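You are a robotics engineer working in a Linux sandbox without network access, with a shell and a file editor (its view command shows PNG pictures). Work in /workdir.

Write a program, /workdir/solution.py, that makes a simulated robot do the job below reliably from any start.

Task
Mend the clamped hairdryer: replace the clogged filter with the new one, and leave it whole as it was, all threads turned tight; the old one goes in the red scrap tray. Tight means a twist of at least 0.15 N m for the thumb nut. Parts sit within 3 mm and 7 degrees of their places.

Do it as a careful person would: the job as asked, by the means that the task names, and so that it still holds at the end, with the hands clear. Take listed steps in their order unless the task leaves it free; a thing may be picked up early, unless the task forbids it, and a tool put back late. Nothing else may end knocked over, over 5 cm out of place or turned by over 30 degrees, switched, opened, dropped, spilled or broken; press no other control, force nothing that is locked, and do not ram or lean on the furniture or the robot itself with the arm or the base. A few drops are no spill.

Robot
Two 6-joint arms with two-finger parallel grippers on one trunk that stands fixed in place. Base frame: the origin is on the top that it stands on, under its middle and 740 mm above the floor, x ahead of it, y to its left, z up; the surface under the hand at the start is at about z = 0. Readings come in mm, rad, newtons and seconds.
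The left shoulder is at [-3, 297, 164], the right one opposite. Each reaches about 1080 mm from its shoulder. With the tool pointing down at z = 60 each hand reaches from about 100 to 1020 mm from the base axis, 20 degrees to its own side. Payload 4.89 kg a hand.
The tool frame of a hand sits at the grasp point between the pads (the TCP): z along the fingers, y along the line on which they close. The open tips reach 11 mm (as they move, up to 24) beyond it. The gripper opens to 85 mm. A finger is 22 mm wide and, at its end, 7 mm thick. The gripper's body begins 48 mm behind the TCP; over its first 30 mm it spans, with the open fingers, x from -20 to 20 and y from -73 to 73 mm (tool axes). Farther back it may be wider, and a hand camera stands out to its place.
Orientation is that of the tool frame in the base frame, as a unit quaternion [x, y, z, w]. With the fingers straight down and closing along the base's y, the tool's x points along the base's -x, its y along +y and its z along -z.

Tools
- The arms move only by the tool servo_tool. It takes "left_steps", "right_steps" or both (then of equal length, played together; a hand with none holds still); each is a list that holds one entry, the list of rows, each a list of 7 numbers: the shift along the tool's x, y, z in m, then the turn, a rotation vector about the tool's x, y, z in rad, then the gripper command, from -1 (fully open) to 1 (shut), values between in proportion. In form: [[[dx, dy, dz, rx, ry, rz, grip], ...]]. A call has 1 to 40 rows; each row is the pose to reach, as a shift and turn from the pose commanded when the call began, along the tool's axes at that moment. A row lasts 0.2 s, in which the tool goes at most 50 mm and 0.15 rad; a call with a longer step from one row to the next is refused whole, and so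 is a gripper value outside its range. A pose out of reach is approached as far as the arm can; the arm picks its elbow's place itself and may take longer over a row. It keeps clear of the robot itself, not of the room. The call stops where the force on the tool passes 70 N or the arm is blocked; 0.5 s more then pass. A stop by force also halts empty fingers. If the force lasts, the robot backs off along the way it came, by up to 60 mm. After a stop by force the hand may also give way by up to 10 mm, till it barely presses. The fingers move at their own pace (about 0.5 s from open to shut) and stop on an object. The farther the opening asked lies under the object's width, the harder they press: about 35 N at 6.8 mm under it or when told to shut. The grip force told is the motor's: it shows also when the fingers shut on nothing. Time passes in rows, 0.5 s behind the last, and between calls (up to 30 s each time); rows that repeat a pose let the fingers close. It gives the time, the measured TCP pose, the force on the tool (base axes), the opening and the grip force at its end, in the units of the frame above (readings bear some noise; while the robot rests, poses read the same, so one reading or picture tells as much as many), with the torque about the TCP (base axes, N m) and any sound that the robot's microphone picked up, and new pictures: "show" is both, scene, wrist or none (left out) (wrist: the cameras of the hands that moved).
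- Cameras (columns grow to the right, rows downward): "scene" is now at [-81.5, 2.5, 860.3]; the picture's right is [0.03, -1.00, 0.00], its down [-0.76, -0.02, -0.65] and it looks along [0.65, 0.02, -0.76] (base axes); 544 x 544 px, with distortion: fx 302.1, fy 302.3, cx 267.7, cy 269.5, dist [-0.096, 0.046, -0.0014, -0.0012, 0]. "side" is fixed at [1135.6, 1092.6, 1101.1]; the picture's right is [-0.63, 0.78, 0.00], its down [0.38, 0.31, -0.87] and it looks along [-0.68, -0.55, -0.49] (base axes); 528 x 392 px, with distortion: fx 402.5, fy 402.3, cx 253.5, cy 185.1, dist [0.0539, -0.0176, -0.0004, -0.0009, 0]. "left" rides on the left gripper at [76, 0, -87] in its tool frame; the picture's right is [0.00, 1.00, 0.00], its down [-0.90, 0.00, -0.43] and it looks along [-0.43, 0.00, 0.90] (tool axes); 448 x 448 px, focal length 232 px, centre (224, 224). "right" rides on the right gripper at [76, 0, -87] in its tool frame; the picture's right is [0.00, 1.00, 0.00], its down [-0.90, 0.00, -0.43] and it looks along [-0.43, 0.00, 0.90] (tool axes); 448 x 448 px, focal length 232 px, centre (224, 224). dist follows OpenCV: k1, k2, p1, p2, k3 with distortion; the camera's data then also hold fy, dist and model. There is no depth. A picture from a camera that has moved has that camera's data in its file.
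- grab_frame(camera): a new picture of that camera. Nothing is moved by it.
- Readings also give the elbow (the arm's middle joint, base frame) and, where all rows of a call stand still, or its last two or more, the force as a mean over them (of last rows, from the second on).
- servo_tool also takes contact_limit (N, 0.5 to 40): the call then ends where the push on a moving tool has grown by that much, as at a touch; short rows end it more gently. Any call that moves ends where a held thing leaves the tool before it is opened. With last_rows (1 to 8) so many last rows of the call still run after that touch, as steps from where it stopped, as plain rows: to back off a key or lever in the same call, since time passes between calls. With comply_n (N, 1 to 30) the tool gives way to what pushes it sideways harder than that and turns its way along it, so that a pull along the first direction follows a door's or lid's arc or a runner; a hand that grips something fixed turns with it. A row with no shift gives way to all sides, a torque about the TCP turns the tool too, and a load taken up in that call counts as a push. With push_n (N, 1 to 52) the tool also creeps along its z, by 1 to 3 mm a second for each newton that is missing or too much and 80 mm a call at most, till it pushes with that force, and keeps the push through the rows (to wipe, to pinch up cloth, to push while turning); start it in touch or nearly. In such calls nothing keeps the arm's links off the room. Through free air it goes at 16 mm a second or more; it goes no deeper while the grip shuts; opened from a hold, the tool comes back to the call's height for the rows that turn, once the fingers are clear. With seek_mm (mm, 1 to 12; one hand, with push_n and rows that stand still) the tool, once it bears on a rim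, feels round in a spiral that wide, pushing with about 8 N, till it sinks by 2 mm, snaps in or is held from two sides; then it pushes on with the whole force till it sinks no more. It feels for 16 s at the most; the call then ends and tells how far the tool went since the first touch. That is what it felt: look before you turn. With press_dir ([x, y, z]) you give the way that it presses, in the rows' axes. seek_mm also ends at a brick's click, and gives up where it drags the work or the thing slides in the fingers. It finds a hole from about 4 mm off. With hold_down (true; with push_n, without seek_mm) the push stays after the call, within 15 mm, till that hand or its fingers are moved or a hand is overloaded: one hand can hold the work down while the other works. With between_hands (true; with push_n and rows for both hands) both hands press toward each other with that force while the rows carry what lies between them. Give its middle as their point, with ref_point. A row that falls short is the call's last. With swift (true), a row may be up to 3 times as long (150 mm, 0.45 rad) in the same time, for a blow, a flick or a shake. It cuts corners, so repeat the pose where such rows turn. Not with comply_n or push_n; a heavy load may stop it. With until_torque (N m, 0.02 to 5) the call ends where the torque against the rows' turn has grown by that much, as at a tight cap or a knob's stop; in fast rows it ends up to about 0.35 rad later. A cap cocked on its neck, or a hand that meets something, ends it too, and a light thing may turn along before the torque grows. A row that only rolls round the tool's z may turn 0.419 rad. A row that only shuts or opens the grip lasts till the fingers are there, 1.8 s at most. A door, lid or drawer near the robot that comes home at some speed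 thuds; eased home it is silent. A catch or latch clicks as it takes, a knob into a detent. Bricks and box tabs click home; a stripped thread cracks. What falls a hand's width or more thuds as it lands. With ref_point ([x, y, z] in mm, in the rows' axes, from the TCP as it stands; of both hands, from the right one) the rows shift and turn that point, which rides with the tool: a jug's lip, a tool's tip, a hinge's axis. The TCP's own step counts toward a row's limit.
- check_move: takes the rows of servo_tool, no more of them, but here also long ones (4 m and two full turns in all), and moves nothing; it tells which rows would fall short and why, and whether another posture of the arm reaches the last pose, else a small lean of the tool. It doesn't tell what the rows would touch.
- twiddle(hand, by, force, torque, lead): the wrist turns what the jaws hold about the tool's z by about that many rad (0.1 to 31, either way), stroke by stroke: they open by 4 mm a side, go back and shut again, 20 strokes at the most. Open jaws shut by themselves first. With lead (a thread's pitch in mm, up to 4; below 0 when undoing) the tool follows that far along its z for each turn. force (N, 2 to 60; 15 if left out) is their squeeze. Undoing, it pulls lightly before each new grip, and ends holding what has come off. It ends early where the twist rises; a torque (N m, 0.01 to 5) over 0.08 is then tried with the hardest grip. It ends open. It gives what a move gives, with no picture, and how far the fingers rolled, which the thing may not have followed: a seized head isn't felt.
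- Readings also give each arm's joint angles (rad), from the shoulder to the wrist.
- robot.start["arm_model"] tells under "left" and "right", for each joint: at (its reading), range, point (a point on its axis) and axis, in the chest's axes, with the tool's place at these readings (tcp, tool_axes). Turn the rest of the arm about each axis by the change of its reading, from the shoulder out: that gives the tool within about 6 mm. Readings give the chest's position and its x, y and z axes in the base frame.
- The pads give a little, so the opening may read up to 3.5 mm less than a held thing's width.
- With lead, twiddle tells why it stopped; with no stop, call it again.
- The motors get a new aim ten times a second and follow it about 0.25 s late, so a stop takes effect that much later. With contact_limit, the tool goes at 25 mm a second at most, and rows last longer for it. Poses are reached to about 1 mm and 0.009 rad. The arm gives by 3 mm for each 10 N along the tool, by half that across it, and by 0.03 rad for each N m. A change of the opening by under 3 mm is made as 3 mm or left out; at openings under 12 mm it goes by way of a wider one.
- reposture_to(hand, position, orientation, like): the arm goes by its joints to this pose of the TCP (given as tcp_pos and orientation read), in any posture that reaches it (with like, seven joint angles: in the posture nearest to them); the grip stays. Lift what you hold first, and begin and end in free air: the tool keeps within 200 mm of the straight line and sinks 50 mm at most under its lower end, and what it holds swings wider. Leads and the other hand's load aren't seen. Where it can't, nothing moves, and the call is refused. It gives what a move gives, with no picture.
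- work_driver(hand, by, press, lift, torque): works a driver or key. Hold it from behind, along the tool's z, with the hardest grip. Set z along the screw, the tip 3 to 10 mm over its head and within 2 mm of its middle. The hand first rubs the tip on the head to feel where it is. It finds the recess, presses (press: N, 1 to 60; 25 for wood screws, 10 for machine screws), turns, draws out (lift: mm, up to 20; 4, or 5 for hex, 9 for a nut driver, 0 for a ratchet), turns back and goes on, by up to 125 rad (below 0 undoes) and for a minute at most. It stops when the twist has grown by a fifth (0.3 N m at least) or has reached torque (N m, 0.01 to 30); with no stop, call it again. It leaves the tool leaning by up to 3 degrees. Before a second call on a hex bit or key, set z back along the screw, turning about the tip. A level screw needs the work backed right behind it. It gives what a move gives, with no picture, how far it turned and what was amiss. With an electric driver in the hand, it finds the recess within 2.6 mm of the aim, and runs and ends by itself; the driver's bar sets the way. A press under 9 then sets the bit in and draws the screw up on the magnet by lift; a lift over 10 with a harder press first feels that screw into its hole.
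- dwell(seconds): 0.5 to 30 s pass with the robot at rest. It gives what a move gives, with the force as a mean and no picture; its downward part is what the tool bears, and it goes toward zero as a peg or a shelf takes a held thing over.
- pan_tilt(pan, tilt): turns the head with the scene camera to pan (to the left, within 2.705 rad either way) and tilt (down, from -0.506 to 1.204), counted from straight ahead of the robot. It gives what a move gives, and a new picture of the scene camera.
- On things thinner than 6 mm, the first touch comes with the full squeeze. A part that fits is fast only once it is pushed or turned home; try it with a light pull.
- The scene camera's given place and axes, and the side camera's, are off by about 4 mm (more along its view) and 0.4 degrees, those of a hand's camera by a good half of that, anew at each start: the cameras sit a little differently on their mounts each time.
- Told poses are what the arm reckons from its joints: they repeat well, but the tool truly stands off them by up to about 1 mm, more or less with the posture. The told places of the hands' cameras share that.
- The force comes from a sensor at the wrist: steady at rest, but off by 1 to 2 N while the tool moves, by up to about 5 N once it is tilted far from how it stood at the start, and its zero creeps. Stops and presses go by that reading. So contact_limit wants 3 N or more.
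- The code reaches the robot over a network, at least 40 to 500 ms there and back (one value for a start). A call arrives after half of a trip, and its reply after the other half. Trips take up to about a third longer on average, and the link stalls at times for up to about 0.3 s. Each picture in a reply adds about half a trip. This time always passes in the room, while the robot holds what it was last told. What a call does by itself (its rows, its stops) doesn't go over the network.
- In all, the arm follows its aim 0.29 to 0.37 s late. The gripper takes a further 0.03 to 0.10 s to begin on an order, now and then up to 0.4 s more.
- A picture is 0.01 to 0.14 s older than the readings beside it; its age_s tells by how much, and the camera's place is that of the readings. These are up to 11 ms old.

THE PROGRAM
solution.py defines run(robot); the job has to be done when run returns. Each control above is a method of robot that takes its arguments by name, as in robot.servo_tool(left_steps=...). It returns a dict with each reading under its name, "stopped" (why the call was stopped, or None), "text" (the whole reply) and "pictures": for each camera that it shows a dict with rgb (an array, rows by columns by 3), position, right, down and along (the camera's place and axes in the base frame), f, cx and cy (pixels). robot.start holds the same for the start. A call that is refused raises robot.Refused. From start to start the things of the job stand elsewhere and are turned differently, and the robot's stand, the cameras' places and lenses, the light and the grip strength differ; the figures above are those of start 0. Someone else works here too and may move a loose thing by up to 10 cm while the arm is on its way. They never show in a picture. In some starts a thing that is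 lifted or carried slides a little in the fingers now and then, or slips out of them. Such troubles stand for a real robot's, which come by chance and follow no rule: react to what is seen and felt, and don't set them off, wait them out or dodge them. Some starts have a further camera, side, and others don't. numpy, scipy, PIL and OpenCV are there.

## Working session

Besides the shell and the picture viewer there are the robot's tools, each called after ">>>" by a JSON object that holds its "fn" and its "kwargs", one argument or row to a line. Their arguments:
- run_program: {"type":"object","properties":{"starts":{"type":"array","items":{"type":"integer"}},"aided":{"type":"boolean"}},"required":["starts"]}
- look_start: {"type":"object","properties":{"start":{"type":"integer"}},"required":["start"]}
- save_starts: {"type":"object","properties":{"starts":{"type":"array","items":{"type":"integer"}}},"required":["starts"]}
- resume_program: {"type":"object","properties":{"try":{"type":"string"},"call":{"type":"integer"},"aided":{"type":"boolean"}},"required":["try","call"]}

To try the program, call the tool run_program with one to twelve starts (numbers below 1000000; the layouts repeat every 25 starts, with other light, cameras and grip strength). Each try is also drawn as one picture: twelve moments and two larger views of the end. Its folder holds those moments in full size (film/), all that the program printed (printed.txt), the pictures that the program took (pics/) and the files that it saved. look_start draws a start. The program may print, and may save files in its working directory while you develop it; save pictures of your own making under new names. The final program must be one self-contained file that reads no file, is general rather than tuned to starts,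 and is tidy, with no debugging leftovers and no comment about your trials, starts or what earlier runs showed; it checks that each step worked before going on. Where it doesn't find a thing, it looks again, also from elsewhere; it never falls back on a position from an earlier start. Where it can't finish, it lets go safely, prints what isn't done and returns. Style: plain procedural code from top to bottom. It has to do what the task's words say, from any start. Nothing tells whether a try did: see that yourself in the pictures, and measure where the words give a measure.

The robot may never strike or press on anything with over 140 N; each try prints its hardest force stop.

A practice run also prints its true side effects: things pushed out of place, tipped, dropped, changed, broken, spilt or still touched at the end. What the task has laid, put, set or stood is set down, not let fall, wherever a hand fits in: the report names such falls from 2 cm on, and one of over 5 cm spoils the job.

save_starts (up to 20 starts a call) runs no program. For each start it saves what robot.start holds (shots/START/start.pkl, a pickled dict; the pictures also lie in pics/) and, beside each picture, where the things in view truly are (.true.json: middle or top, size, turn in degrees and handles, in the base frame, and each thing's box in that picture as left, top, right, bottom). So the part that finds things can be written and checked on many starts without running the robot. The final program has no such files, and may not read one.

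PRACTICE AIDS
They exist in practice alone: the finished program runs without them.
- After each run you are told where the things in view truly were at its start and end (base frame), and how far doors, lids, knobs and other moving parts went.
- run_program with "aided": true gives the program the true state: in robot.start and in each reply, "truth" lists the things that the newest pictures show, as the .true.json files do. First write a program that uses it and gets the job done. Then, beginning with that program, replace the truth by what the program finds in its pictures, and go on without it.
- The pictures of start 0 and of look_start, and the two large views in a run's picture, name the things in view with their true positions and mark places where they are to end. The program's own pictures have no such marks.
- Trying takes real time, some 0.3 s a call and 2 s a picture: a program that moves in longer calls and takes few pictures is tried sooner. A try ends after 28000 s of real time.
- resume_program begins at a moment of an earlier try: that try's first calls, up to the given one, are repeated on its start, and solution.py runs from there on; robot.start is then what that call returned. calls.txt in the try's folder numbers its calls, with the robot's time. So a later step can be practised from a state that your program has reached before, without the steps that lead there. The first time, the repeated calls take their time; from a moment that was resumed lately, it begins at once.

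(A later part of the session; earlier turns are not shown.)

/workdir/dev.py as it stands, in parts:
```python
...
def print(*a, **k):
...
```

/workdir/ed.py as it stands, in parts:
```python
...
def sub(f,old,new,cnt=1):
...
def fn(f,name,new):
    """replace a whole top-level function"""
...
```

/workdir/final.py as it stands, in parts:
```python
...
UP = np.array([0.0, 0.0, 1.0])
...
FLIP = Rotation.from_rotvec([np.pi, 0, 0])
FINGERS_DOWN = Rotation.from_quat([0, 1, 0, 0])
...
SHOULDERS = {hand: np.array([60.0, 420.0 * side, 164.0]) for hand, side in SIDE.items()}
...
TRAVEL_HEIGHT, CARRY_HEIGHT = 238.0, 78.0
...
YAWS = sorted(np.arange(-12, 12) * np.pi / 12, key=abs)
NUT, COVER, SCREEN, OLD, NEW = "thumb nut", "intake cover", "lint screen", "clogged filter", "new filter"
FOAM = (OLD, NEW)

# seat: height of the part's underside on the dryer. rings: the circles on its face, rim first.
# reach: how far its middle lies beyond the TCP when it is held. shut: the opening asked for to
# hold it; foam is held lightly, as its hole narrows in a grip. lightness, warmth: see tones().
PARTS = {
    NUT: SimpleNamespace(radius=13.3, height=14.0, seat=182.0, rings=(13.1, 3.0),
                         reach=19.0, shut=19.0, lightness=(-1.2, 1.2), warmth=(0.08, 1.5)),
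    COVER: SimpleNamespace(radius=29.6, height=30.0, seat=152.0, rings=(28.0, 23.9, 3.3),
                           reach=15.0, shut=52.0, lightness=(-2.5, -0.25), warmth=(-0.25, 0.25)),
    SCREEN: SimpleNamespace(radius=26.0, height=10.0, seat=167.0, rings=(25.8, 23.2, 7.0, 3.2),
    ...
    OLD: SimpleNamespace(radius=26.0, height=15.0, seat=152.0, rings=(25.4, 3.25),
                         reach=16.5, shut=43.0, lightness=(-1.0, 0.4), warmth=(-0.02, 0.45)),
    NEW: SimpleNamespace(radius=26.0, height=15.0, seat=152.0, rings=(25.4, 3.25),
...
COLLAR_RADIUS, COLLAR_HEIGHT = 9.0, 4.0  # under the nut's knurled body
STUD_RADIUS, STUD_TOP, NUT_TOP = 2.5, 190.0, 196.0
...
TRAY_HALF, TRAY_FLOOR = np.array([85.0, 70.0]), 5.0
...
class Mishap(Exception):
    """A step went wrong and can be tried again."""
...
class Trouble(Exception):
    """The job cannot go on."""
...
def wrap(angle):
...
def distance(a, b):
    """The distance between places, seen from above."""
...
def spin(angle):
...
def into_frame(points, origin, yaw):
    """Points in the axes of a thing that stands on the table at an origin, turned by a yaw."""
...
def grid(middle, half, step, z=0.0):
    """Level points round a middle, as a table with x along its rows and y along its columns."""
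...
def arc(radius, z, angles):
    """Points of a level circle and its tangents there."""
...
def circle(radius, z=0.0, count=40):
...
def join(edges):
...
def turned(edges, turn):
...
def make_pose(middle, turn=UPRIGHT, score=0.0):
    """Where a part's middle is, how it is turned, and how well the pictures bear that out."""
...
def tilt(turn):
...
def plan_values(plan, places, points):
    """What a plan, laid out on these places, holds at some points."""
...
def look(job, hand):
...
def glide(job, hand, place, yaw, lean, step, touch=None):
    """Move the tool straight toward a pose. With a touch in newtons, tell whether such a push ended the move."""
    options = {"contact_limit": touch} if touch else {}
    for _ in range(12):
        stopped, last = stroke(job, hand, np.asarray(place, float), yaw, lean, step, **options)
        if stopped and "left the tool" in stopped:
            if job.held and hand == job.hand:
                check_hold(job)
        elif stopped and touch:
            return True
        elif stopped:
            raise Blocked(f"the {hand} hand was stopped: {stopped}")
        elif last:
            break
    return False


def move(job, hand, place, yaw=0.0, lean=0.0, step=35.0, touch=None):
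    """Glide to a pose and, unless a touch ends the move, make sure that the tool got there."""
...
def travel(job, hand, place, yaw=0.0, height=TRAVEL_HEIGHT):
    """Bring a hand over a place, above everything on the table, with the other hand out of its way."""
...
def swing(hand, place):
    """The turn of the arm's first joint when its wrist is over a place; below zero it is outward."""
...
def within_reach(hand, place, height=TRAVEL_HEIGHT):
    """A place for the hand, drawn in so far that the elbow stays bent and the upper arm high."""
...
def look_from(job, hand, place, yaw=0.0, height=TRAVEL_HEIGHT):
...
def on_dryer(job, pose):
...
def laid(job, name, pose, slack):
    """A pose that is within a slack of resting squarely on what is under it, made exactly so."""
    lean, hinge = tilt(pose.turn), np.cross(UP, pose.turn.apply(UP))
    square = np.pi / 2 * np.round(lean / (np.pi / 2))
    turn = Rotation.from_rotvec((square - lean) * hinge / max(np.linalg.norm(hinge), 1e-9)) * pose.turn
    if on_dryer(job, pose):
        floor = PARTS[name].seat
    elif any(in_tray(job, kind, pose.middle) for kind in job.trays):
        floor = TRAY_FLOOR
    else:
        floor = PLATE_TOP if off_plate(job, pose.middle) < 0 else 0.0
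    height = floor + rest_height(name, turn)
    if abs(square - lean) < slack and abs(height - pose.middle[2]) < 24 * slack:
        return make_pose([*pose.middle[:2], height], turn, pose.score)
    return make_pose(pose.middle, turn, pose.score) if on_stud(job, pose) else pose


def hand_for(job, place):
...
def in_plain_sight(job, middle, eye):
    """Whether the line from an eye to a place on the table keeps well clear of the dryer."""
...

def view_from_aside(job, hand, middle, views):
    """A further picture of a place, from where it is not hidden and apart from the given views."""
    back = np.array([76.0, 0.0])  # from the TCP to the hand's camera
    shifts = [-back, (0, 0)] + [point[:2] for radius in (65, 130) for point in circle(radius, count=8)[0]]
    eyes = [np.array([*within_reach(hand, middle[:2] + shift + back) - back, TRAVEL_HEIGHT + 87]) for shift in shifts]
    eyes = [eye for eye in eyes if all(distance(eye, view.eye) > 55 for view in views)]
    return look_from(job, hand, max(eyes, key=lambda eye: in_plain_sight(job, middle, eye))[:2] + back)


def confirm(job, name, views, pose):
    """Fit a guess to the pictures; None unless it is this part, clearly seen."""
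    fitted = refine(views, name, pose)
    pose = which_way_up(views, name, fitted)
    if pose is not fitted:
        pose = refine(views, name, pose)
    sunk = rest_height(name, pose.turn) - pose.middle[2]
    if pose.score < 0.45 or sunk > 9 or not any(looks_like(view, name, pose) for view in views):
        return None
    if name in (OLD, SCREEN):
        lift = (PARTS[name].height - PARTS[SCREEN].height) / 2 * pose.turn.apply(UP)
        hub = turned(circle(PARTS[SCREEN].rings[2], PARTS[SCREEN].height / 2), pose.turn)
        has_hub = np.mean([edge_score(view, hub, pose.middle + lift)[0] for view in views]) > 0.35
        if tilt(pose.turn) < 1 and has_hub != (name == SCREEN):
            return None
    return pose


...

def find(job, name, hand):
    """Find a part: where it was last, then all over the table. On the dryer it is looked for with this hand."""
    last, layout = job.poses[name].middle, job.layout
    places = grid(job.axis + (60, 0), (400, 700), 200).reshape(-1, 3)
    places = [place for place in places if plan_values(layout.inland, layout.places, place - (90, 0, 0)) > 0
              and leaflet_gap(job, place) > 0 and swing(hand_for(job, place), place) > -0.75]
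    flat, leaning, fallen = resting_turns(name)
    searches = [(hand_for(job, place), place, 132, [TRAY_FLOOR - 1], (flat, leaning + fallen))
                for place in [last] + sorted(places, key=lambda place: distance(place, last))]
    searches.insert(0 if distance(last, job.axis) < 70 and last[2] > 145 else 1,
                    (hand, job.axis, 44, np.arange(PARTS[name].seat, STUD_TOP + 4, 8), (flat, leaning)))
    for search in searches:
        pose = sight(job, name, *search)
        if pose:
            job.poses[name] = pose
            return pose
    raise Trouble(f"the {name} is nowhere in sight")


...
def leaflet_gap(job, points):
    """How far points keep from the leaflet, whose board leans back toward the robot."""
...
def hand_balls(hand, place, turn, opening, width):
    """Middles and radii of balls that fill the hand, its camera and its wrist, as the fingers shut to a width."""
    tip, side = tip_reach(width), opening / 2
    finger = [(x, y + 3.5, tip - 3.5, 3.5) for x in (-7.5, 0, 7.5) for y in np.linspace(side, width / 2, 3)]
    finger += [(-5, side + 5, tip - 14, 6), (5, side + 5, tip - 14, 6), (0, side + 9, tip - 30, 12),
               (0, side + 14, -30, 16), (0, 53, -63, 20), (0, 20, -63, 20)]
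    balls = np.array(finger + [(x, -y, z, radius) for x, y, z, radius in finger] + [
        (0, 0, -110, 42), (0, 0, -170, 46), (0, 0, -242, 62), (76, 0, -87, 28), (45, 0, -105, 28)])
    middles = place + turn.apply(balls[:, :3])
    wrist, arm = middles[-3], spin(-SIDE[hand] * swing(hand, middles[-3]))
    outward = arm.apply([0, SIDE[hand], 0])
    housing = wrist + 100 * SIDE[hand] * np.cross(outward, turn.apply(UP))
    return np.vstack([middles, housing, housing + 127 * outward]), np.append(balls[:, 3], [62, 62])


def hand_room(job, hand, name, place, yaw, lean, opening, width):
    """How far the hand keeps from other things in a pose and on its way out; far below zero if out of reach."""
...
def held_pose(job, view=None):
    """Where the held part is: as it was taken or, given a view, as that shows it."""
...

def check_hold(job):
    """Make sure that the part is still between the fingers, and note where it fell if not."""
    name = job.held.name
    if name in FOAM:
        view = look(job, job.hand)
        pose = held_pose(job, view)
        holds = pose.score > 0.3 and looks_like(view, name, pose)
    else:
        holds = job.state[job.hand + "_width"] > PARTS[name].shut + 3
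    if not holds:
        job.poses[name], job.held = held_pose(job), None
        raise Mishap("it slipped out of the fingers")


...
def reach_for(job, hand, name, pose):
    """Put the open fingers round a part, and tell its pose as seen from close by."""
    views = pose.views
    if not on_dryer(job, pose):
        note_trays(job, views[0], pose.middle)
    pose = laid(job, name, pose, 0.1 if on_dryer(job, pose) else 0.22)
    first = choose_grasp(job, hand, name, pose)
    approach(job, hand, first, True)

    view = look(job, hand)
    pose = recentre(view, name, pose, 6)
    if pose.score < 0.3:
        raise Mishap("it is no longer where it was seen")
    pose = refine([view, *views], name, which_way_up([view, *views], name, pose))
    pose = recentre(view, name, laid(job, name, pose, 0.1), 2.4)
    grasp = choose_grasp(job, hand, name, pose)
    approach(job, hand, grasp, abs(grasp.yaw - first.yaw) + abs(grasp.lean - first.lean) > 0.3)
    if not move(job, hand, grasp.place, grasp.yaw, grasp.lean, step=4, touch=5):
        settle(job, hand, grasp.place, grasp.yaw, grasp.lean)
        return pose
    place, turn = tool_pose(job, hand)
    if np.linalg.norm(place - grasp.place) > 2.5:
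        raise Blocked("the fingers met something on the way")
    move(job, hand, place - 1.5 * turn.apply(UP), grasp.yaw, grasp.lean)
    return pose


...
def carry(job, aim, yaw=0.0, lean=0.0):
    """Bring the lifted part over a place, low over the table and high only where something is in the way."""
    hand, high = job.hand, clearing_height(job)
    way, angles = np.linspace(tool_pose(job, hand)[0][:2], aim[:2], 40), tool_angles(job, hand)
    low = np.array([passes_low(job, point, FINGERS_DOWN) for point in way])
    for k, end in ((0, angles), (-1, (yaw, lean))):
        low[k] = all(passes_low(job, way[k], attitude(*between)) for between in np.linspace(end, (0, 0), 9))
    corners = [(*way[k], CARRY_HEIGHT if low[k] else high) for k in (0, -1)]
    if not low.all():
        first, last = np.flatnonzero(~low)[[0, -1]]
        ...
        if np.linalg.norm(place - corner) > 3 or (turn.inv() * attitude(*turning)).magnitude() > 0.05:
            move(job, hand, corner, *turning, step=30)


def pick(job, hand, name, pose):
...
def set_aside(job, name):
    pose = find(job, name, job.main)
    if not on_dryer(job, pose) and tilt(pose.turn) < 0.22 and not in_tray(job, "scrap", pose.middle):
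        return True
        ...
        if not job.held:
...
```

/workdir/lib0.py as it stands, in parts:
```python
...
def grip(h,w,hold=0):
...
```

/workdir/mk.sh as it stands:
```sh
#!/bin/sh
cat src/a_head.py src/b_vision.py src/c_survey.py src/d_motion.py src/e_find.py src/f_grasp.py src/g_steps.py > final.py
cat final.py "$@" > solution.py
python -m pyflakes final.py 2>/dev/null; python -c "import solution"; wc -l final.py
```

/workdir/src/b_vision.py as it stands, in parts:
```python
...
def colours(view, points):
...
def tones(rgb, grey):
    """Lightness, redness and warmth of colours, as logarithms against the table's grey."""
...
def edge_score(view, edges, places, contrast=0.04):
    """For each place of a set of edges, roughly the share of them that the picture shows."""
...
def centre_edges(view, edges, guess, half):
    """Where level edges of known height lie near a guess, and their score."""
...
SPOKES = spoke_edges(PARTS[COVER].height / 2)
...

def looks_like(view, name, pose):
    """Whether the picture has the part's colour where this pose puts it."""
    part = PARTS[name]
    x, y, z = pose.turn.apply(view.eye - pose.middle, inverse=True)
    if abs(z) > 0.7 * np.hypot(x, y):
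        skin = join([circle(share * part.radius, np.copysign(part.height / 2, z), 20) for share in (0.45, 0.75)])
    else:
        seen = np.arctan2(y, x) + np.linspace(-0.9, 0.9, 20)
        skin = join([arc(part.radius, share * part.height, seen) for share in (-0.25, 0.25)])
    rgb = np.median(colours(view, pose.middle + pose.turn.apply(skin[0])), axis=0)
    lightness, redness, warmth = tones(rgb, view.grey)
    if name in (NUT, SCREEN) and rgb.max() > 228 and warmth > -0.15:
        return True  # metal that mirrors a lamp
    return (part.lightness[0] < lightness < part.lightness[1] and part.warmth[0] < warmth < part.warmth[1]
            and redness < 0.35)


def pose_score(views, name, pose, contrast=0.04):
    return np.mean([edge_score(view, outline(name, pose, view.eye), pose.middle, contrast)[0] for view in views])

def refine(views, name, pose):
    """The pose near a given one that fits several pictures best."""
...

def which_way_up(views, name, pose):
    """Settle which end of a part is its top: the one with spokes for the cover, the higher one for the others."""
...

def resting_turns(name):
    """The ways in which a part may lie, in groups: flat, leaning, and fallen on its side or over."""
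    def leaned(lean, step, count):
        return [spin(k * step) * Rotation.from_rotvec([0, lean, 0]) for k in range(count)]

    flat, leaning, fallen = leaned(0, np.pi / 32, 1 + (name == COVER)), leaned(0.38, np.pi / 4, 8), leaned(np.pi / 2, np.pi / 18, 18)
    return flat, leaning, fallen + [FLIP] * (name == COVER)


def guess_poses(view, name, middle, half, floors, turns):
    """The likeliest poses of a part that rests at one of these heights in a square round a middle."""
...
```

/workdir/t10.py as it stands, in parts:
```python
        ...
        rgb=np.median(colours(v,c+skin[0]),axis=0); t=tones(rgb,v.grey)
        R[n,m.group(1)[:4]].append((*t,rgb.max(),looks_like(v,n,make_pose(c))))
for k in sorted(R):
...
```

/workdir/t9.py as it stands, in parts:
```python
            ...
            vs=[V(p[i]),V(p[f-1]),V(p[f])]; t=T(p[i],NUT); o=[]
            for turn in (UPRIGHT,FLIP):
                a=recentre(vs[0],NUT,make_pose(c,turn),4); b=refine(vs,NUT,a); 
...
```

```bash
cd /workdir && cat > e7.py <<'EOF'
from ed import *
sub('a_head','''# seat: height of the part's underside on the dryer. rings: the circles on its face, rim first.
# reach: how far its middle lies beyond the TCP when it is held. shut: the opening asked for to
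# hold it; foam is held lightly, as its hole narrows in a grip. lightness, warmth: see tones().
''','''# seat: height of the part's underside on the dryer. rings: the circles on its face, rim first.
# reach: how far its middle lies beyond the TCP when it is held. shut: the opening asked for to
# hold it; foam is held lightly, as its hole narrows in a grip. lightness, warmth: see tones().
''')
sub('a_head','lightness=(-1.0, 0.4), warmth=(-0.02, 0.45)','lightness=(-0.75, 0.55), warmth=(0.0, 0.45)')
fn('b_vision','looks_like','''
def looks_like(view, name, pose):
    """Whether the picture has the part's colour where this pose puts it."""
    part = PARTS[name]
    x, y, z = pose.turn.apply(view.eye - pose.middle, inverse=True)
    if abs(z) > 0.6 * np.hypot(x, y):
        skin = join([circle(share * part.radius, np.copysign(part.height / 2, z), 20) for share in (0.45, 0.75)])
        shade = 1.2 * np.sin(tilt(pose.turn))
    else:
        seen = np.arctan2(y, x) + np.linspace(-0.9, 0.9, 20)
        skin = join([arc(part.radius, share * part.height, seen) for share in (-0.2, 0.2)])
        shade = 1.2
    rgb = np.median(colours(view, pose.middle + pose.turn.apply(skin[0])), axis=0)
    lightness, redness, warmth = tones(rgb, view.grey)
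    if name in (NUT, SCREEN) and rgb.max() > 228 and warmth > -0.15:
        return True  # metal that mirrors a lamp
    return (part.lightness[0] - shade < lightness < part.lightness[1]
            and part.warmth[0] < warmth < part.warmth[1] and redness < 0.35)
''')
fn('b_vision','which_way_up','''
def facing(view, pose):
    """The cosine of the angle at which a view sees a part's top."""
    return (view.eye - pose.middle) @ pose.turn.apply(UP) / np.linalg.norm(view.eye - pose.middle)


def spokes_show(views, pose):
    """How well the views show spokes on the cover's top; a middling score if none of them faces it."""
    views = [view for view in views if facing(view, pose) > 0.55]
    return max((np.mean([edge_score(view, turned(SPOKES, pose.turn * spin(k * np.pi / 64)), pose.middle)[0]
                         for view in views]) for k in range(8) if views), default=0.25)


def collar_shows(view, pose):
    """Whether the nut's hole stands proud of its rim on the end that faces a close view."""
    outward = pose.turn.apply(UP) * np.sign(facing(view, pose))
    rim, hole = (turned(circle(radius), pose.turn) for radius in PARTS[NUT].rings)
    middle, _ = centre_edges(view, rim, pose.middle + 5 * outward, 4)
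    heights = np.arange(-2, 6.1, 0.25)
    return heights[edge_score(view, hole, middle + np.outer(heights, outward), 0.3).argmax()] > COLLAR_HEIGHT / 2


def which_way_up(views, name, pose):
    """Settle which end of a part is its top: the cover's has spokes, the nut's no collar; else the higher."""
    ways = [pose, make_pose(pose.middle, pose.turn * FLIP, pose.score)]
    if name == COVER:
        return max(ways, key=lambda way: spokes_show(views, way))
    if name != NUT or pose.middle[2] > 145:
        return min(ways, key=lambda way: tilt(way.turn))
    for view in views:
        if np.linalg.norm(view.eye - pose.middle) < 220 and 0.35 < abs(facing(view, pose)) < 0.96:
            return ways[int(collar_shows(view, pose) == (facing(view, pose) > 0))]
    return pose
''')
fn('b_vision','resting_turns','''
def resting_turns(name):
    """The ways in which a part may lie, in groups: flat, leaning, and fallen on its side or over."""
    def leaned(lean, step, count):
        return [spin(k * step) * Rotation.from_rotvec([0, lean, 0]) for k in range(count)]

    fallen = leaned(np.pi / 2, np.pi / 18, 36 if name == NUT else 18) + [FLIP] * (name == COVER)
    return leaned(0, np.pi / 32, 2 if name == COVER else 1), leaned(0.38, np.pi / 4, 8), fallen
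''')
sub('e_find','24 * slack','36 * slack')
fn('e_find','view_from_aside','''
def may_hover(job, hand, place):
    """Whether a hand can look down from over a place, clear of the leaflet and of its own shoulder."""
    foot = job.layout.leaflet
    return into_frame(np.array([*place[:2], 0]), foot.middle, foot.yaw)[0] > -90 and distance(place, SHOULDERS[hand]) > 270


def view_from_aside(job, hand, middle, views):
    """A further picture of a place, from where it is not hidden and apart from the given views."""
    def merit(place):
        eye = np.array([*place, TRAVEL_HEIGHT]) + FINGERS_DOWN.apply(CAMERA)
        return (may_hover(job, hand, place), all(distance(eye, view.eye) > 55 for view in views),
                in_plain_sight(job, middle, eye))

    shifts = [(0, 0), (76, 0)] + [point[:2] + (76, 0) for radius in (65, 130) for point in circle(radius, count=8)[0]]
    return look_from(job, hand, max((within_reach(hand, middle[:2] + shift) for shift in shifts), key=merit))


def close_views(job, hand, name, middle):
    """Pictures of a place on the table from close above and from two sides, as far as the hand has room."""
    place, views, yaws = np.array([*middle[:2], 2 * PARTS[name].radius + 42]), [], []
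    for yaw in YAWS:
        if (len(views) < 2 and all(abs(wrap(yaw - other)) > 1.2 for other in yaws)
                and hand_room(job, hand, name, place, yaw, 0, 85, 85) > 10):
            job.openings[hand] = 85.0
            travel(job, hand, place, yaw)
            move(job, hand, place, yaw, step=25)
            views.append(look(job, hand))
            yaws.append(yaw)
    return views
''')
sub('a_head','''SIDE =''','''CAMERA = np.array([76.0, 0.0, -87.0])  # a hand's camera in its tool frame
SIDE =''')
sub('f_grasp','(76, 0, -87, 28)','(*CAMERA, 28)')
sub('e_find','''    if pose.score < 0.45 or sunk''','''    if pose.score < 0.42 or sunk''')
fn('e_find','sight','''
def likely_places(job, name, guesses):
    """The three best guesses that lie apart from each other, on the table and not on another part."""
    layout, chosen = job.layout, []
    taken = [(pose.middle, PARTS[other].radius + 5) for other, pose in job.poses.items()
             if other != name and not on_dryer(job, pose)]
    for guess in guesses:
        if (guess.score > 0.33 and len(chosen) < 3 and all(distance(guess.middle, place) > apart for place, apart in taken)
                and leaflet_gap(job, guess.middle) > -10 and plan_values(layout.inland, layout.places, guess.middle) > 0):
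            chosen.append(guess)
            taken.append((guess.middle, 20))
    return chosen


def two_views(job, hand, place, views):
    """Complete some pictures of a place to two that show it from different sides."""
    views = [view for view in views if in_plain_sight(job, place, view.eye)][:2]
    while len(views) < 2:
        views.append(view_from_aside(job, hand, place, views))
    return views


def sight(job, name, hand, middle, half, floors, groups):
    """Look down on a place for a part that rests at one of these heights: first for it flat, then in any way."""
    first = look_from(job, hand, middle)
    for guess in likely_places(job, name, guess_poses(first, name, middle, half, floors, groups[0])):
        if guess.score > 0.42:
            pose = confirm(job, name, two_views(job, hand, guess.middle, [first]), guess)
            if pose and pose.score > (0.47 if name == COVER else 0.55):
                return pose
    for guess in likely_places(job, name, guess_poses(first, name, middle, half, floors, sum(groups, []))):
        views = [] if on_dryer(job, guess) else close_views(job, hand, name, guess.middle)
        views = two_views(job, hand, guess.middle, views + [first])
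        rivals = [confirm(job, name, pair, seed) for pair in (views, views[::-1]) for turns in groups
                  for seed in guess_poses(pair[0], name, guess.middle, 0, floors, turns)[:3]]
        if any(rivals):
            return max(filter(None, rivals), key=lambda rival: rival.score)
    return None
''')
sub('e_find','''        if tilt(pose.turn) < 1 and has_hub != (name == SCREEN):
            return None
''','''        if tilt(pose.turn) < 1 and has_hub != (name == SCREEN):
            return None
    pose.views = views
''')
fn('e_find','find','''
def find(job, name, hand):
    """Find a part: where it was last, then all over the table. On the dryer it is looked for with this hand."""
    last, layout, groups = job.poses[name].middle, job.layout, resting_turns(name)
    places = [place for place in grid(job.axis + (50, 0), (300, 700), 150).reshape(-1, 3)
              if plan_values(layout.inland, layout.places, place - (70, 0, 0)) > 0
              and may_hover(job, hand_for(job, place), place) and swing(hand_for(job, place), place) > -0.8]
    searches = [(hand_for(job, place), place, 132, [TRAY_FLOOR - 1], groups)
                for place in [last] + sorted(places, key=lambda place: distance(place, last))]
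    searches.insert(0 if distance(last, job.axis) < 70 and last[2] > 145 else 1,
                    (hand, job.axis, 44, np.arange(PARTS[name].seat, STUD_TOP + 4, 8), groups[:2]))
    for search in searches:
        pose = sight(job, name, *search)
        if pose:
            job.poses[name] = pose
            return pose
    raise Trouble(f"the {name} is nowhere in sight")
''')
fn('g_steps','check_hold','''
def check_hold(job):
    """Make sure that the part is still between the fingers, and note where it fell if not."""
    name, hand = job.held.name, job.hand
    if name in FOAM:
        holds = job.state[hand + "_grip_force"] > 0.9 or held_pose(job, look(job, hand)).score > 0.45
    else:
        holds = job.state[hand + "_width"] > PARTS[name].shut + 3
    if not holds:
        job.poses[name], job.held = held_pose(job), None
        raise Mishap("it slipped out of the fingers")
''')
sub('g_steps','''            move(job, hand, corner, *turning, step=30)
''','''            move(job, hand, corner, *turning, step=30)
            check_hold(job)
''')
sub('g_steps','''    if pose.score < 0.3:
        raise Mishap("it is no longer where it was seen")
    pose = refine([view, *views], name, which_way_up([view, *views], name, pose))
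''','''    pose = pose.score > 0.3 and confirm(job, name, [view, *views], pose)
    if not pose:
        raise Mishap("it is no longer where it was seen")
''')
sub('g_steps','''    if not on_dryer(job, pose) and tilt(pose.turn) < 0.22 and not in_tray''','''    if not on_dryer(job, pose) and not in_tray''')
EOF
python e7.py; ./mk.sh; cat >> t9.py <<'EOF'
EOF
python - <<'EOF'
s=open('/workdir/t9.py').read()
i=s.index("            for turn in"); 
s=s[:i]+'''            v=vs[0]; pose=make_pose(c); rim,hole=(circle(x) for x in PARTS[NUT].rings); m,_=centre_edges(v,rim,c+5*UP,4); hs=np.arange(-2,6.1,.25)
            print(r[-7:],i,hs[edge_score(v,hole,m+np.outer(hs,UP),0.3).argmax()],int(np.degrees(tilt(confirm(None,NUT,vs,pose).turn))),end=' ; ')
'''
open('/workdir/t9.py','w').write(s)
EOF
python t9.py
```

```text
1404 final.py
_start1 86 -0.5 1 ; _start2 68 -0.5 1 ; _start3 68 -0.5 1 ; start25 72 -0.5 0 ; start30 68 -0.25 0 ; start31 74 -0.5 1 ; start32 71 -0.5 2 ; start32 75 -0.25 1 ; start33 68 -0.5 2 ; start35 71 -0.25 0 ; _start0 95 0.0 0 ; _start1 89 0.0 0 ; _start1 94 3.0 177 ; _start2 117 -0.5 1 ; _start3 137 -0.75 1 ; _start6 115 0.0 0 ; _start6 136 -0.25 2 ; _start7 89 0.0 1 ; 
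```

```bash
cd /workdir && ls && cat mk.sh && wc -l src/*.py && cat src/a_head.py src/b_vision.py
```

```text
c0.npy
dev.py
dv.py
e1.py
e2.py
e3.py
e4.py
e5.py
e6.py
e7.py
ed.py
final.py
geo.py
lg.sh
lib0.py
m1.py
mk.sh
mont.py
pics
runs
shots
solution.py
src
stage.py
start0
t1.py
t10.py
t2.py
t3.py
t4.py
t5.py
t6.py
t7.py
t8.py
t9.py
tb.py
v
#!/bin/sh
cat src/a_head.py src/b_vision.py src/c_survey.py src/d_motion.py src/e_find.py src/f_grasp.py src/g_steps.py > final.py
cat final.py "$@" > solution.py
python -m pyflakes final.py 2>/dev/null; python -c "import solution"; wc -l final.py
  146 src/a_head.py
  233 src/b_vision.py
  100 src/c_survey.py
  159 src/d_motion.py
  234 src/e_find.py
  141 src/f_grasp.py
  391 src/g_steps.py
 1404 total
"""Change the intake filter of the clamped hairdryer.

On the dryer's upright stud sit, from below: filter, lint screen, intake cover and
thumb nut. They are taken off one by one, the clogged filter goes to the scrap tray,
and the stack is built up again on the new filter. Every step begins by looking for
its part and is repeated until the part is seen where it belongs.

Lengths are in mm, angles in rad, places in the base frame.
"""
from itertools import product
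from types import SimpleNamespace

import cv2
import numpy as np
from scipy.optimize import least_squares, minimize
from scipy.spatial.transform import Rotation

UP = np.array([0.0, 0.0, 1.0])
UPRIGHT = Rotation.identity()
FLIP = Rotation.from_rotvec([np.pi, 0, 0])
FINGERS_DOWN = Rotation.from_quat([0, 1, 0, 0])
CAMERA = np.array([76.0, 0.0, -87.0])  # a hand's camera in its tool frame
SIDE = {"left": 1, "right": -1}
OTHER = {"left": "right", "right": "left"}
SHOULDERS = {hand: np.array([60.0, 420.0 * side, 164.0]) for hand, side in SIDE.items()}
FOLD, STRETCH = 170.0, 765.0  # the least and the greatest distance from shoulder to wrist
TRAVEL_HEIGHT, CARRY_HEIGHT = 238.0, 78.0
CELL = 3.0
YAWS = sorted(np.arange(-12, 12) * np.pi / 12, key=abs)

NUT, COVER, SCREEN, OLD, NEW = "thumb nut", "intake cover", "lint screen", "clogged filter", "new filter"
FOAM = (OLD, NEW)

# seat: height of the part's underside on the dryer. rings: the circles on its face, rim first.
# reach: how far its middle lies beyond the TCP when it is held. shut: the opening asked for to
# hold it; foam is held lightly, as its hole narrows in a grip. lightness, warmth: see tones().
PARTS = {
    NUT: SimpleNamespace(radius=13.3, height=14.0, seat=182.0, rings=(13.1, 3.0),
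                         reach=19.0, shut=19.0, lightness=(-1.2, 1.2), warmth=(0.08, 1.5)),
    COVER: SimpleNamespace(radius=29.6, height=30.0, seat=152.0, rings=(28.0, 23.9, 3.3),
                           reach=15.0, shut=52.0, lightness=(-2.5, -0.25), warmth=(-0.25, 0.25)),
    SCREEN: SimpleNamespace(radius=26.0, height=10.0, seat=167.0, rings=(25.8, 23.2, 7.0, 3.2),
                            reach=17.5, shut=44.0, lightness=(-0.8, 0.7), warmth=(-0.2, 0.15)),
    OLD: SimpleNamespace(radius=26.0, height=15.0, seat=152.0, rings=(25.4, 3.25),
                         reach=16.5, shut=43.0, lightness=(-0.75, 0.55), warmth=(0.0, 0.45)),
    NEW: SimpleNamespace(radius=26.0, height=15.0, seat=152.0, rings=(25.4, 3.25),
                         reach=16.5, shut=43.0, lightness=(-1.0, 0.8), warmth=(-2.0, -0.25)),
}
COVER_MOUTH = (29.6, 27.5)
COLLAR_RADIUS, COLLAR_HEIGHT = 9.0, 4.0  # under the nut's knurled body
STUD_RADIUS, STUD_TOP, NUT_TOP = 2.5, 190.0, 196.0
NUT_LEAD_IN = 7.3  # the nut is over the stud's tip once it is less than this above its seat

# The dryer in its own frame (x along the handle): rods as two ends and a radius, and its base plate.
HANDLE_HEIGHT = 115.0
DRYER_RODS = (((0, 0, 45), (0, 0, 180), 41), ((0, 0, HANDLE_HEIGHT), (135, 0, HANDLE_HEIGHT), 28),
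              ((0, 55, 0), (0, 55, 90), 15), ((0, 0, 70), (0, 55, 70), 16), ((90, 33, 95), (115, 33, 95), 24))
PLATE_MIDDLE, PLATE_HALF, PLATE_TOP = np.array([35.0, 12.0]), np.array([105.0, 60.0]), 10.0

TRAY_HALF, TRAY_FLOOR = np.array([85.0, 70.0]), 5.0
TRAY_RIMS = {"scrap": 22.0, "spares": 12.0}
LEAFLET_LEAN, LEAFLET_HEIGHT = 0.52, 265.0


class Mishap(Exception):
    """A step went wrong and can be tried again."""


class Blocked(Mishap):
    """The hand could not go the way that was chosen."""


class Trouble(Exception):
    """The job cannot go on."""


# ---------------------------------------------------------------- geometry

def wrap(angle):
    return (angle + np.pi) % (2 * np.pi) - np.pi


def distance(a, b):
    """The distance between places, seen from above."""
    return np.linalg.norm(np.asarray(a)[..., :2] - np.asarray(b)[..., :2], axis=-1)


def spin(angle):
    return Rotation.from_rotvec(angle * UP)


def into_frame(points, origin, yaw):
    """Points in the axes of a thing that stands on the table at an origin, turned by a yaw."""
    return (points - np.array([*origin[:2], 0.0])) @ spin(yaw).as_matrix()


def outside_rectangle(points, half):
    """The signed distance, seen from above, to a rectangle round the origin."""
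    beyond = abs(points[..., :2]) - half
    return np.linalg.norm(np.maximum(beyond, 0), axis=-1) + np.minimum(beyond.max(axis=-1), 0)


def grid(middle, half, step, z=0.0):
    """Level points round a middle, as a table with x along its rows and y along its columns."""
    half = np.broadcast_to(half, 2)
    xs, ys = (middle[k] + step * np.arange(-(half[k] // step), half[k] // step + 1) for k in (0, 1))
    x, y = np.meshgrid(xs, ys, indexing="ij")
    return np.stack([x, y, np.full_like(x, z)], axis=-1).astype(float)


def arc(radius, z, angles):
    """Points of a level circle and its tangents there."""
    cos, sin = np.cos(angles), np.sin(angles)
    return np.stack([radius * cos, radius * sin, z + 0 * cos], axis=1), np.stack([-sin, cos, 0 * cos], axis=1)


def circle(radius, z=0.0, count=40):
    return arc(radius, z, 2 * np.pi * np.arange(count) / count)


def line(start, end, count):
    """Points of a straight line and its direction at each."""
    way = np.subtract(end, start)
    return np.linspace(start, end, count), np.tile(way / np.linalg.norm(way), (count, 1))


def join(edges):
    return np.concatenate([edge[0] for edge in edges]), np.concatenate([edge[1] for edge in edges])


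def turned(edges, turn):
    return turn.apply(edges[0]), turn.apply(edges[1])


def make_pose(middle, turn=UPRIGHT, score=0.0):
    """Where a part's middle is, how it is turned, and how well the pictures bear that out."""
    return SimpleNamespace(middle=np.array(middle, float), turn=turn, score=score)


def tilt(turn):
    return np.arccos(np.clip(turn.apply(UP)[2], -1, 1))


def rest_height(name, turn):
    """The height of a part's middle over its lowest point."""
    return PARTS[name].height / 2 * abs(np.cos(tilt(turn))) + PARTS[name].radius * np.sin(tilt(turn))


# ---------------------------------------------------------------- pictures

def camera_pose(picture, mount):
    """The place and axes of a picture's camera, corrected by the shift and turn of its mount."""
    axes = np.stack([picture["right"], picture["down"], picture["along"]], axis=1).astype(float)
    return SimpleNamespace(picture=picture, eye=picture["position"] + axes @ mount[:3],
                           axes=axes @ Rotation.from_rotvec(mount[3:]).as_matrix())


def make_view(picture, mount=np.zeros(6), grey=None):
    """A picture with its camera's pose, its slopes of brightness and the table's colour in it."""
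    view = camera_pose(picture, mount)
    view.rgb, view.grey = picture["rgb"].astype(np.float32), grey
    log = cv2.GaussianBlur(np.log(view.rgb + 25), (0, 0), 0.8)
    view.du, view.dv = cv2.Sobel(log, -1, 1, 0, scale=1 / 8), cv2.Sobel(log, -1, 0, 1, scale=1 / 8)
    return view


def project(view, points):
    picture = view.picture
    local = (np.asarray(points, float) - view.eye) @ view.axes
    depth = np.maximum(local[..., 2], 1.0)
    x, y = local[..., 0] / depth, local[..., 1] / depth
    if "dist" in picture:
        k1, k2, p1, p2, k3 = picture["dist"]
        r2 = x * x + y * y
        scale = 1 + r2 * (k1 + r2 * (k2 + r2 * k3))
        x, y = (x * scale + 2 * p1 * x * y + p2 * (r2 + 2 * x * x),
                y * scale + 2 * p2 * x * y + p1 * (r2 + 2 * y * y))
    return np.stack([picture["cx"] + picture["f"] * x, picture["cy"] + picture.get("fy", picture["f"]) * y], axis=-1)


def sample(image, pixels):
    """The image's three channels at these pixels; zero outside the picture."""
    flat = np.clip(pixels, -9, 9999).astype(np.float32).reshape(-1, 2)
    table = np.zeros((len(flat) // 256 + 1, 256, 2), np.float32)
    table.reshape(-1, 2)[:len(flat)] = flat
    values = cv2.remap(image, table, None, cv2.INTER_LINEAR)
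    return values.reshape(-1, 3)[:len(flat)].reshape(pixels.shape[:-1] + (3,))


def colours(view, points):
    return sample(view.rgb, project(view, points))


def tones(rgb, grey):
    """Lightness, redness and warmth of colours, as logarithms against the table's grey."""
    red, green, blue = np.moveaxis(np.log(rgb + 8) - np.log(grey + 8), -1, 0)
    return (red + green + blue) / 3, red - 2 * green + blue, red - blue


def edge_score(view, edges, places, contrast=0.04):
    """For each place of a set of edges, roughly the share of them that the picture shows."""
    points, tangents = edges
    world = np.reshape(places, (-1, 1, 3)) + points
    pixels = project(view, world)
    way = project(view, world + 0.1 * tangents) - pixels
    way = (way / (np.linalg.norm(way, axis=-1, keepdims=True) + 1e-9)).astype(np.float32)
    du, dv = sample(view.du, pixels), sample(view.dv, pixels)
    across = ((du * way[..., 1:] - dv * way[..., :1]) ** 2).mean(axis=-1)
    along = ((du * way[..., :1] + dv * way[..., 1:]) ** 2).mean(axis=-1)
    return ((np.sqrt(across) - np.sqrt(along)) / np.sqrt(across + along + contrast ** 2)).mean(axis=-1)


def best_place(view, edges, places):
    """The place among these at which the edges show best, and their score there."""
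    places = places.reshape(-1, 3)
    scores = edge_score(view, edges, places)
    return places[scores.argmax()], scores.max()


def climb(score, steps):
    """The offsets from zero with the best score, searched at the scale of the steps; a zero step stays."""
    basis = np.diag(steps).astype(float)[np.nonzero(steps)]
    simplex = np.vstack([np.zeros(len(basis)), np.eye(len(basis))])
    found = minimize(lambda q: -score(q @ basis), simplex[0], method="Nelder-Mead",
                     options={"initial_simplex": simplex, "xatol": 0.04, "fatol": 2e-4})
    return found.x @ basis


def centre_edges(view, edges, guess, half):
    """Where level edges of known height lie near a guess, and their score."""
    place, _ = best_place(view, edges, grid(guess, half, 0.8, guess[2]))
    place = place + climb(lambda shift: edge_score(view, edges, place + shift, 0.12)[0], (0.4, 0.4, 0))
    return place, edge_score(view, edges, place)[0]


# ---------------------------------------------------------------- parts in pictures

def spoke_edges(z):
    """The edges of the sixteen spokes in the cover's face."""
    spoke = join([line((15, side, z), (22, side, z), 3) for side in (-1.8, 1.8)])
    return join([turned(spoke, spin(k * np.pi / 8)) for k in range(16)])


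SPOKES = spoke_edges(PARTS[COVER].height / 2)


def face_edges(name, end):
    """The edges on a part's top (end 1) or underside (end -1)."""
    part = PARTS[name]
    z = end * part.height / 2
    if name == COVER and end < 0:
        return [circle(radius, z) for radius in COVER_MOUTH]
    if name == NUT and end < 0:
        return [circle(part.rings[0], z + COLLAR_HEIGHT), circle(part.rings[1], z)]
    return [circle(radius, z) for radius in part.rings] + [SPOKES] * (name == COVER)


def outline(name, pose, eye):
    """The edges that a part shows to an eye, as offsets from its middle."""
    part = PARTS[name]
    x, y, z = pose.turn.apply(eye - pose.middle, inverse=True)
    end, aside = np.copysign(1, z), np.hypot(x, y)
    face_on = abs(z) - part.height / 2 > 0.3 * aside
    edges = face_edges(name, end) if face_on else []
    if not face_on or abs(np.cos(tilt(pose.turn))) < 0.7 < aside / (2 * part.radius):
        seen = np.arctan2(y, x) + np.arccos(min(part.radius / aside, 1)) * np.linspace(-1, 1, 20)
        ends = {1: part.height / 2, -1: -part.height / 2 + COLLAR_HEIGHT * (name == NUT)}
        near, far = arc(part.radius, ends[end], seen), arc(part.radius, ends[-end], seen)
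        edges += [far] + [near] * (not face_on) + [line(near[0][k], far[0][k], 12) for k in (0, -1)]
        if name == NUT and not face_on:
            edges.append(arc(COLLAR_RADIUS, -part.height / 2, seen + np.pi * (end < 0)))
    return turned(join(edges), pose.turn)


def looks_like(view, name, pose):
    """Whether the picture has the part's colour where this pose puts it."""
    part = PARTS[name]
    x, y, z = pose.turn.apply(view.eye - pose.middle, inverse=True)
    if abs(z) > 0.6 * np.hypot(x, y):
        skin = join([circle(share * part.radius, np.copysign(part.height / 2, z), 20) for share in (0.45, 0.75)])
        shade = 1.2 * np.sin(tilt(pose.turn))
    else:
        seen = np.arctan2(y, x) + np.linspace(-0.9, 0.9, 20)
        skin = join([arc(part.radius, share * part.height, seen) for share in (-0.2, 0.2)])
        shade = 1.2
    rgb = np.median(colours(view, pose.middle + pose.turn.apply(skin[0])), axis=0)
    lightness, redness, warmth = tones(rgb, view.grey)
    if name in (NUT, SCREEN) and rgb.max() > 228 and warmth > -0.15:
        return True  # metal that mirrors a lamp
    return (part.lightness[0] - shade < lightness < part.lightness[1]
            and part.warmth[0] < warmth < part.warmth[1] and redness < 0.35)


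def pose_score(views, name, pose, contrast=0.04):
    return np.mean([edge_score(view, outline(name, pose, view.eye), pose.middle, contrast)[0] for view in views])


def refine(views, name, pose):
    """The pose near a given one that fits several pictures best."""
    def moved(offsets):
        return make_pose(pose.middle + offsets[:3], pose.turn * Rotation.from_rotvec(offsets[3:]))

    def best(choices):
        return max((moved(np.array(offsets)) for offsets in choices), key=lambda other: pose_score(views, name, other, 0.12))

    ray = (pose.middle - views[0].eye) / np.linalg.norm(pose.middle - views[0].eye)
    pose = best([*(depth * ray), 0, 0, 0] for depth in np.arange(-7.5, 8, 1.5))
    twist = 0.03 * (name == COVER)
    if twist:
        pose = best([0, 0, 0, 0, 0, k * np.pi / 64] for k in range(8))
    for scale in (1.0, 0.4):
        steps = scale * np.array([1.5, 1.5, 2.5, 0.06, 0.06, twist])
        pose = moved(climb(lambda offsets: pose_score(views, name, moved(offsets), 0.12), steps))
    pose.score = pose_score(views, name, pose)
    return pose


def recentre(view, name, pose, half):
    """A pose shifted on the level to where one picture shows the part."""
    middle, score = centre_edges(view, outline(name, pose, view.eye), pose.middle, half)
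    return make_pose(middle, pose.turn, score)


def facing(view, pose):
    """The cosine of the angle at which a view sees a part's top."""
    return (view.eye - pose.middle) @ pose.turn.apply(UP) / np.linalg.norm(view.eye - pose.middle)


def spokes_show(views, pose):
    """How well the views show spokes on the cover's top; a middling score if none of them faces it."""
    views = [view for view in views if facing(view, pose) > 0.55]
    return max((np.mean([edge_score(view, turned(SPOKES, pose.turn * spin(k * np.pi / 64)), pose.middle)[0]
                         for view in views]) for k in range(8) if views), default=0.25)


def collar_shows(view, pose):
    """Whether the nut's hole stands proud of its rim on the end that faces a close view."""
    outward = pose.turn.apply(UP) * np.sign(facing(view, pose))
    rim, hole = (turned(circle(radius), pose.turn) for radius in PARTS[NUT].rings)
    middle, _ = centre_edges(view, rim, pose.middle + 5 * outward, 4)
    heights = np.arange(-2, 6.1, 0.25)
    return heights[edge_score(view, hole, middle + np.outer(heights, outward), 0.3).argmax()] > COLLAR_HEIGHT / 2


def which_way_up(views, name, pose):
    """Settle which end of a part is its top: the cover's has spokes, the nut's no collar; else the higher."""
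    ways = [pose, make_pose(pose.middle, pose.turn * FLIP, pose.score)]
    if name == COVER:
        return max(ways, key=lambda way: spokes_show(views, way))
    if name != NUT or pose.middle[2] > 145:
        return min(ways, key=lambda way: tilt(way.turn))
    for view in views:
        if np.linalg.norm(view.eye - pose.middle) < 220 and 0.35 < abs(facing(view, pose)) < 0.96:
            return ways[int(collar_shows(view, pose) == (facing(view, pose) > 0))]
    return pose


def resting_turns(name):
    """The ways in which a part may lie, in groups: flat, leaning, and fallen on its side or over."""
    def leaned(lean, step, count):
        return [spin(k * step) * Rotation.from_rotvec([0, lean, 0]) for k in range(count)]

    fallen = leaned(np.pi / 2, np.pi / 18, 36 if name == NUT else 18) + [FLIP] * (name == COVER)
    return leaned(0, np.pi / 32, 2 if name == COVER else 1), leaned(0.38, np.pi / 4, 8), fallen


def guess_poses(view, name, middle, half, floors, turns):
    """The likeliest poses of a part that rests at one of these heights in a square round a middle."""
    guesses = []
    for turn in turns:
        for floor in floors:
            for tile in grid(middle, half, 44, floor + rest_height(name, turn)).reshape(-1, 3):
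                pitch = np.linalg.norm(view.eye - tile) / 160
                edges = outline(name, make_pose(tile, turn), view.eye)
                place, score = best_place(view, (edges[0][::2], edges[1][::2]), grid(tile, 23, pitch, tile[2]))
                if score > 0.15:
                    place, score = best_place(view, edges, grid(place, pitch, pitch / 2, place[2]))
                    guesses.append(make_pose(place, turn, score))
    return sorted((guess for guess in guesses if looks_like(view, name, guess)), key=lambda guess: -guess.score)
```

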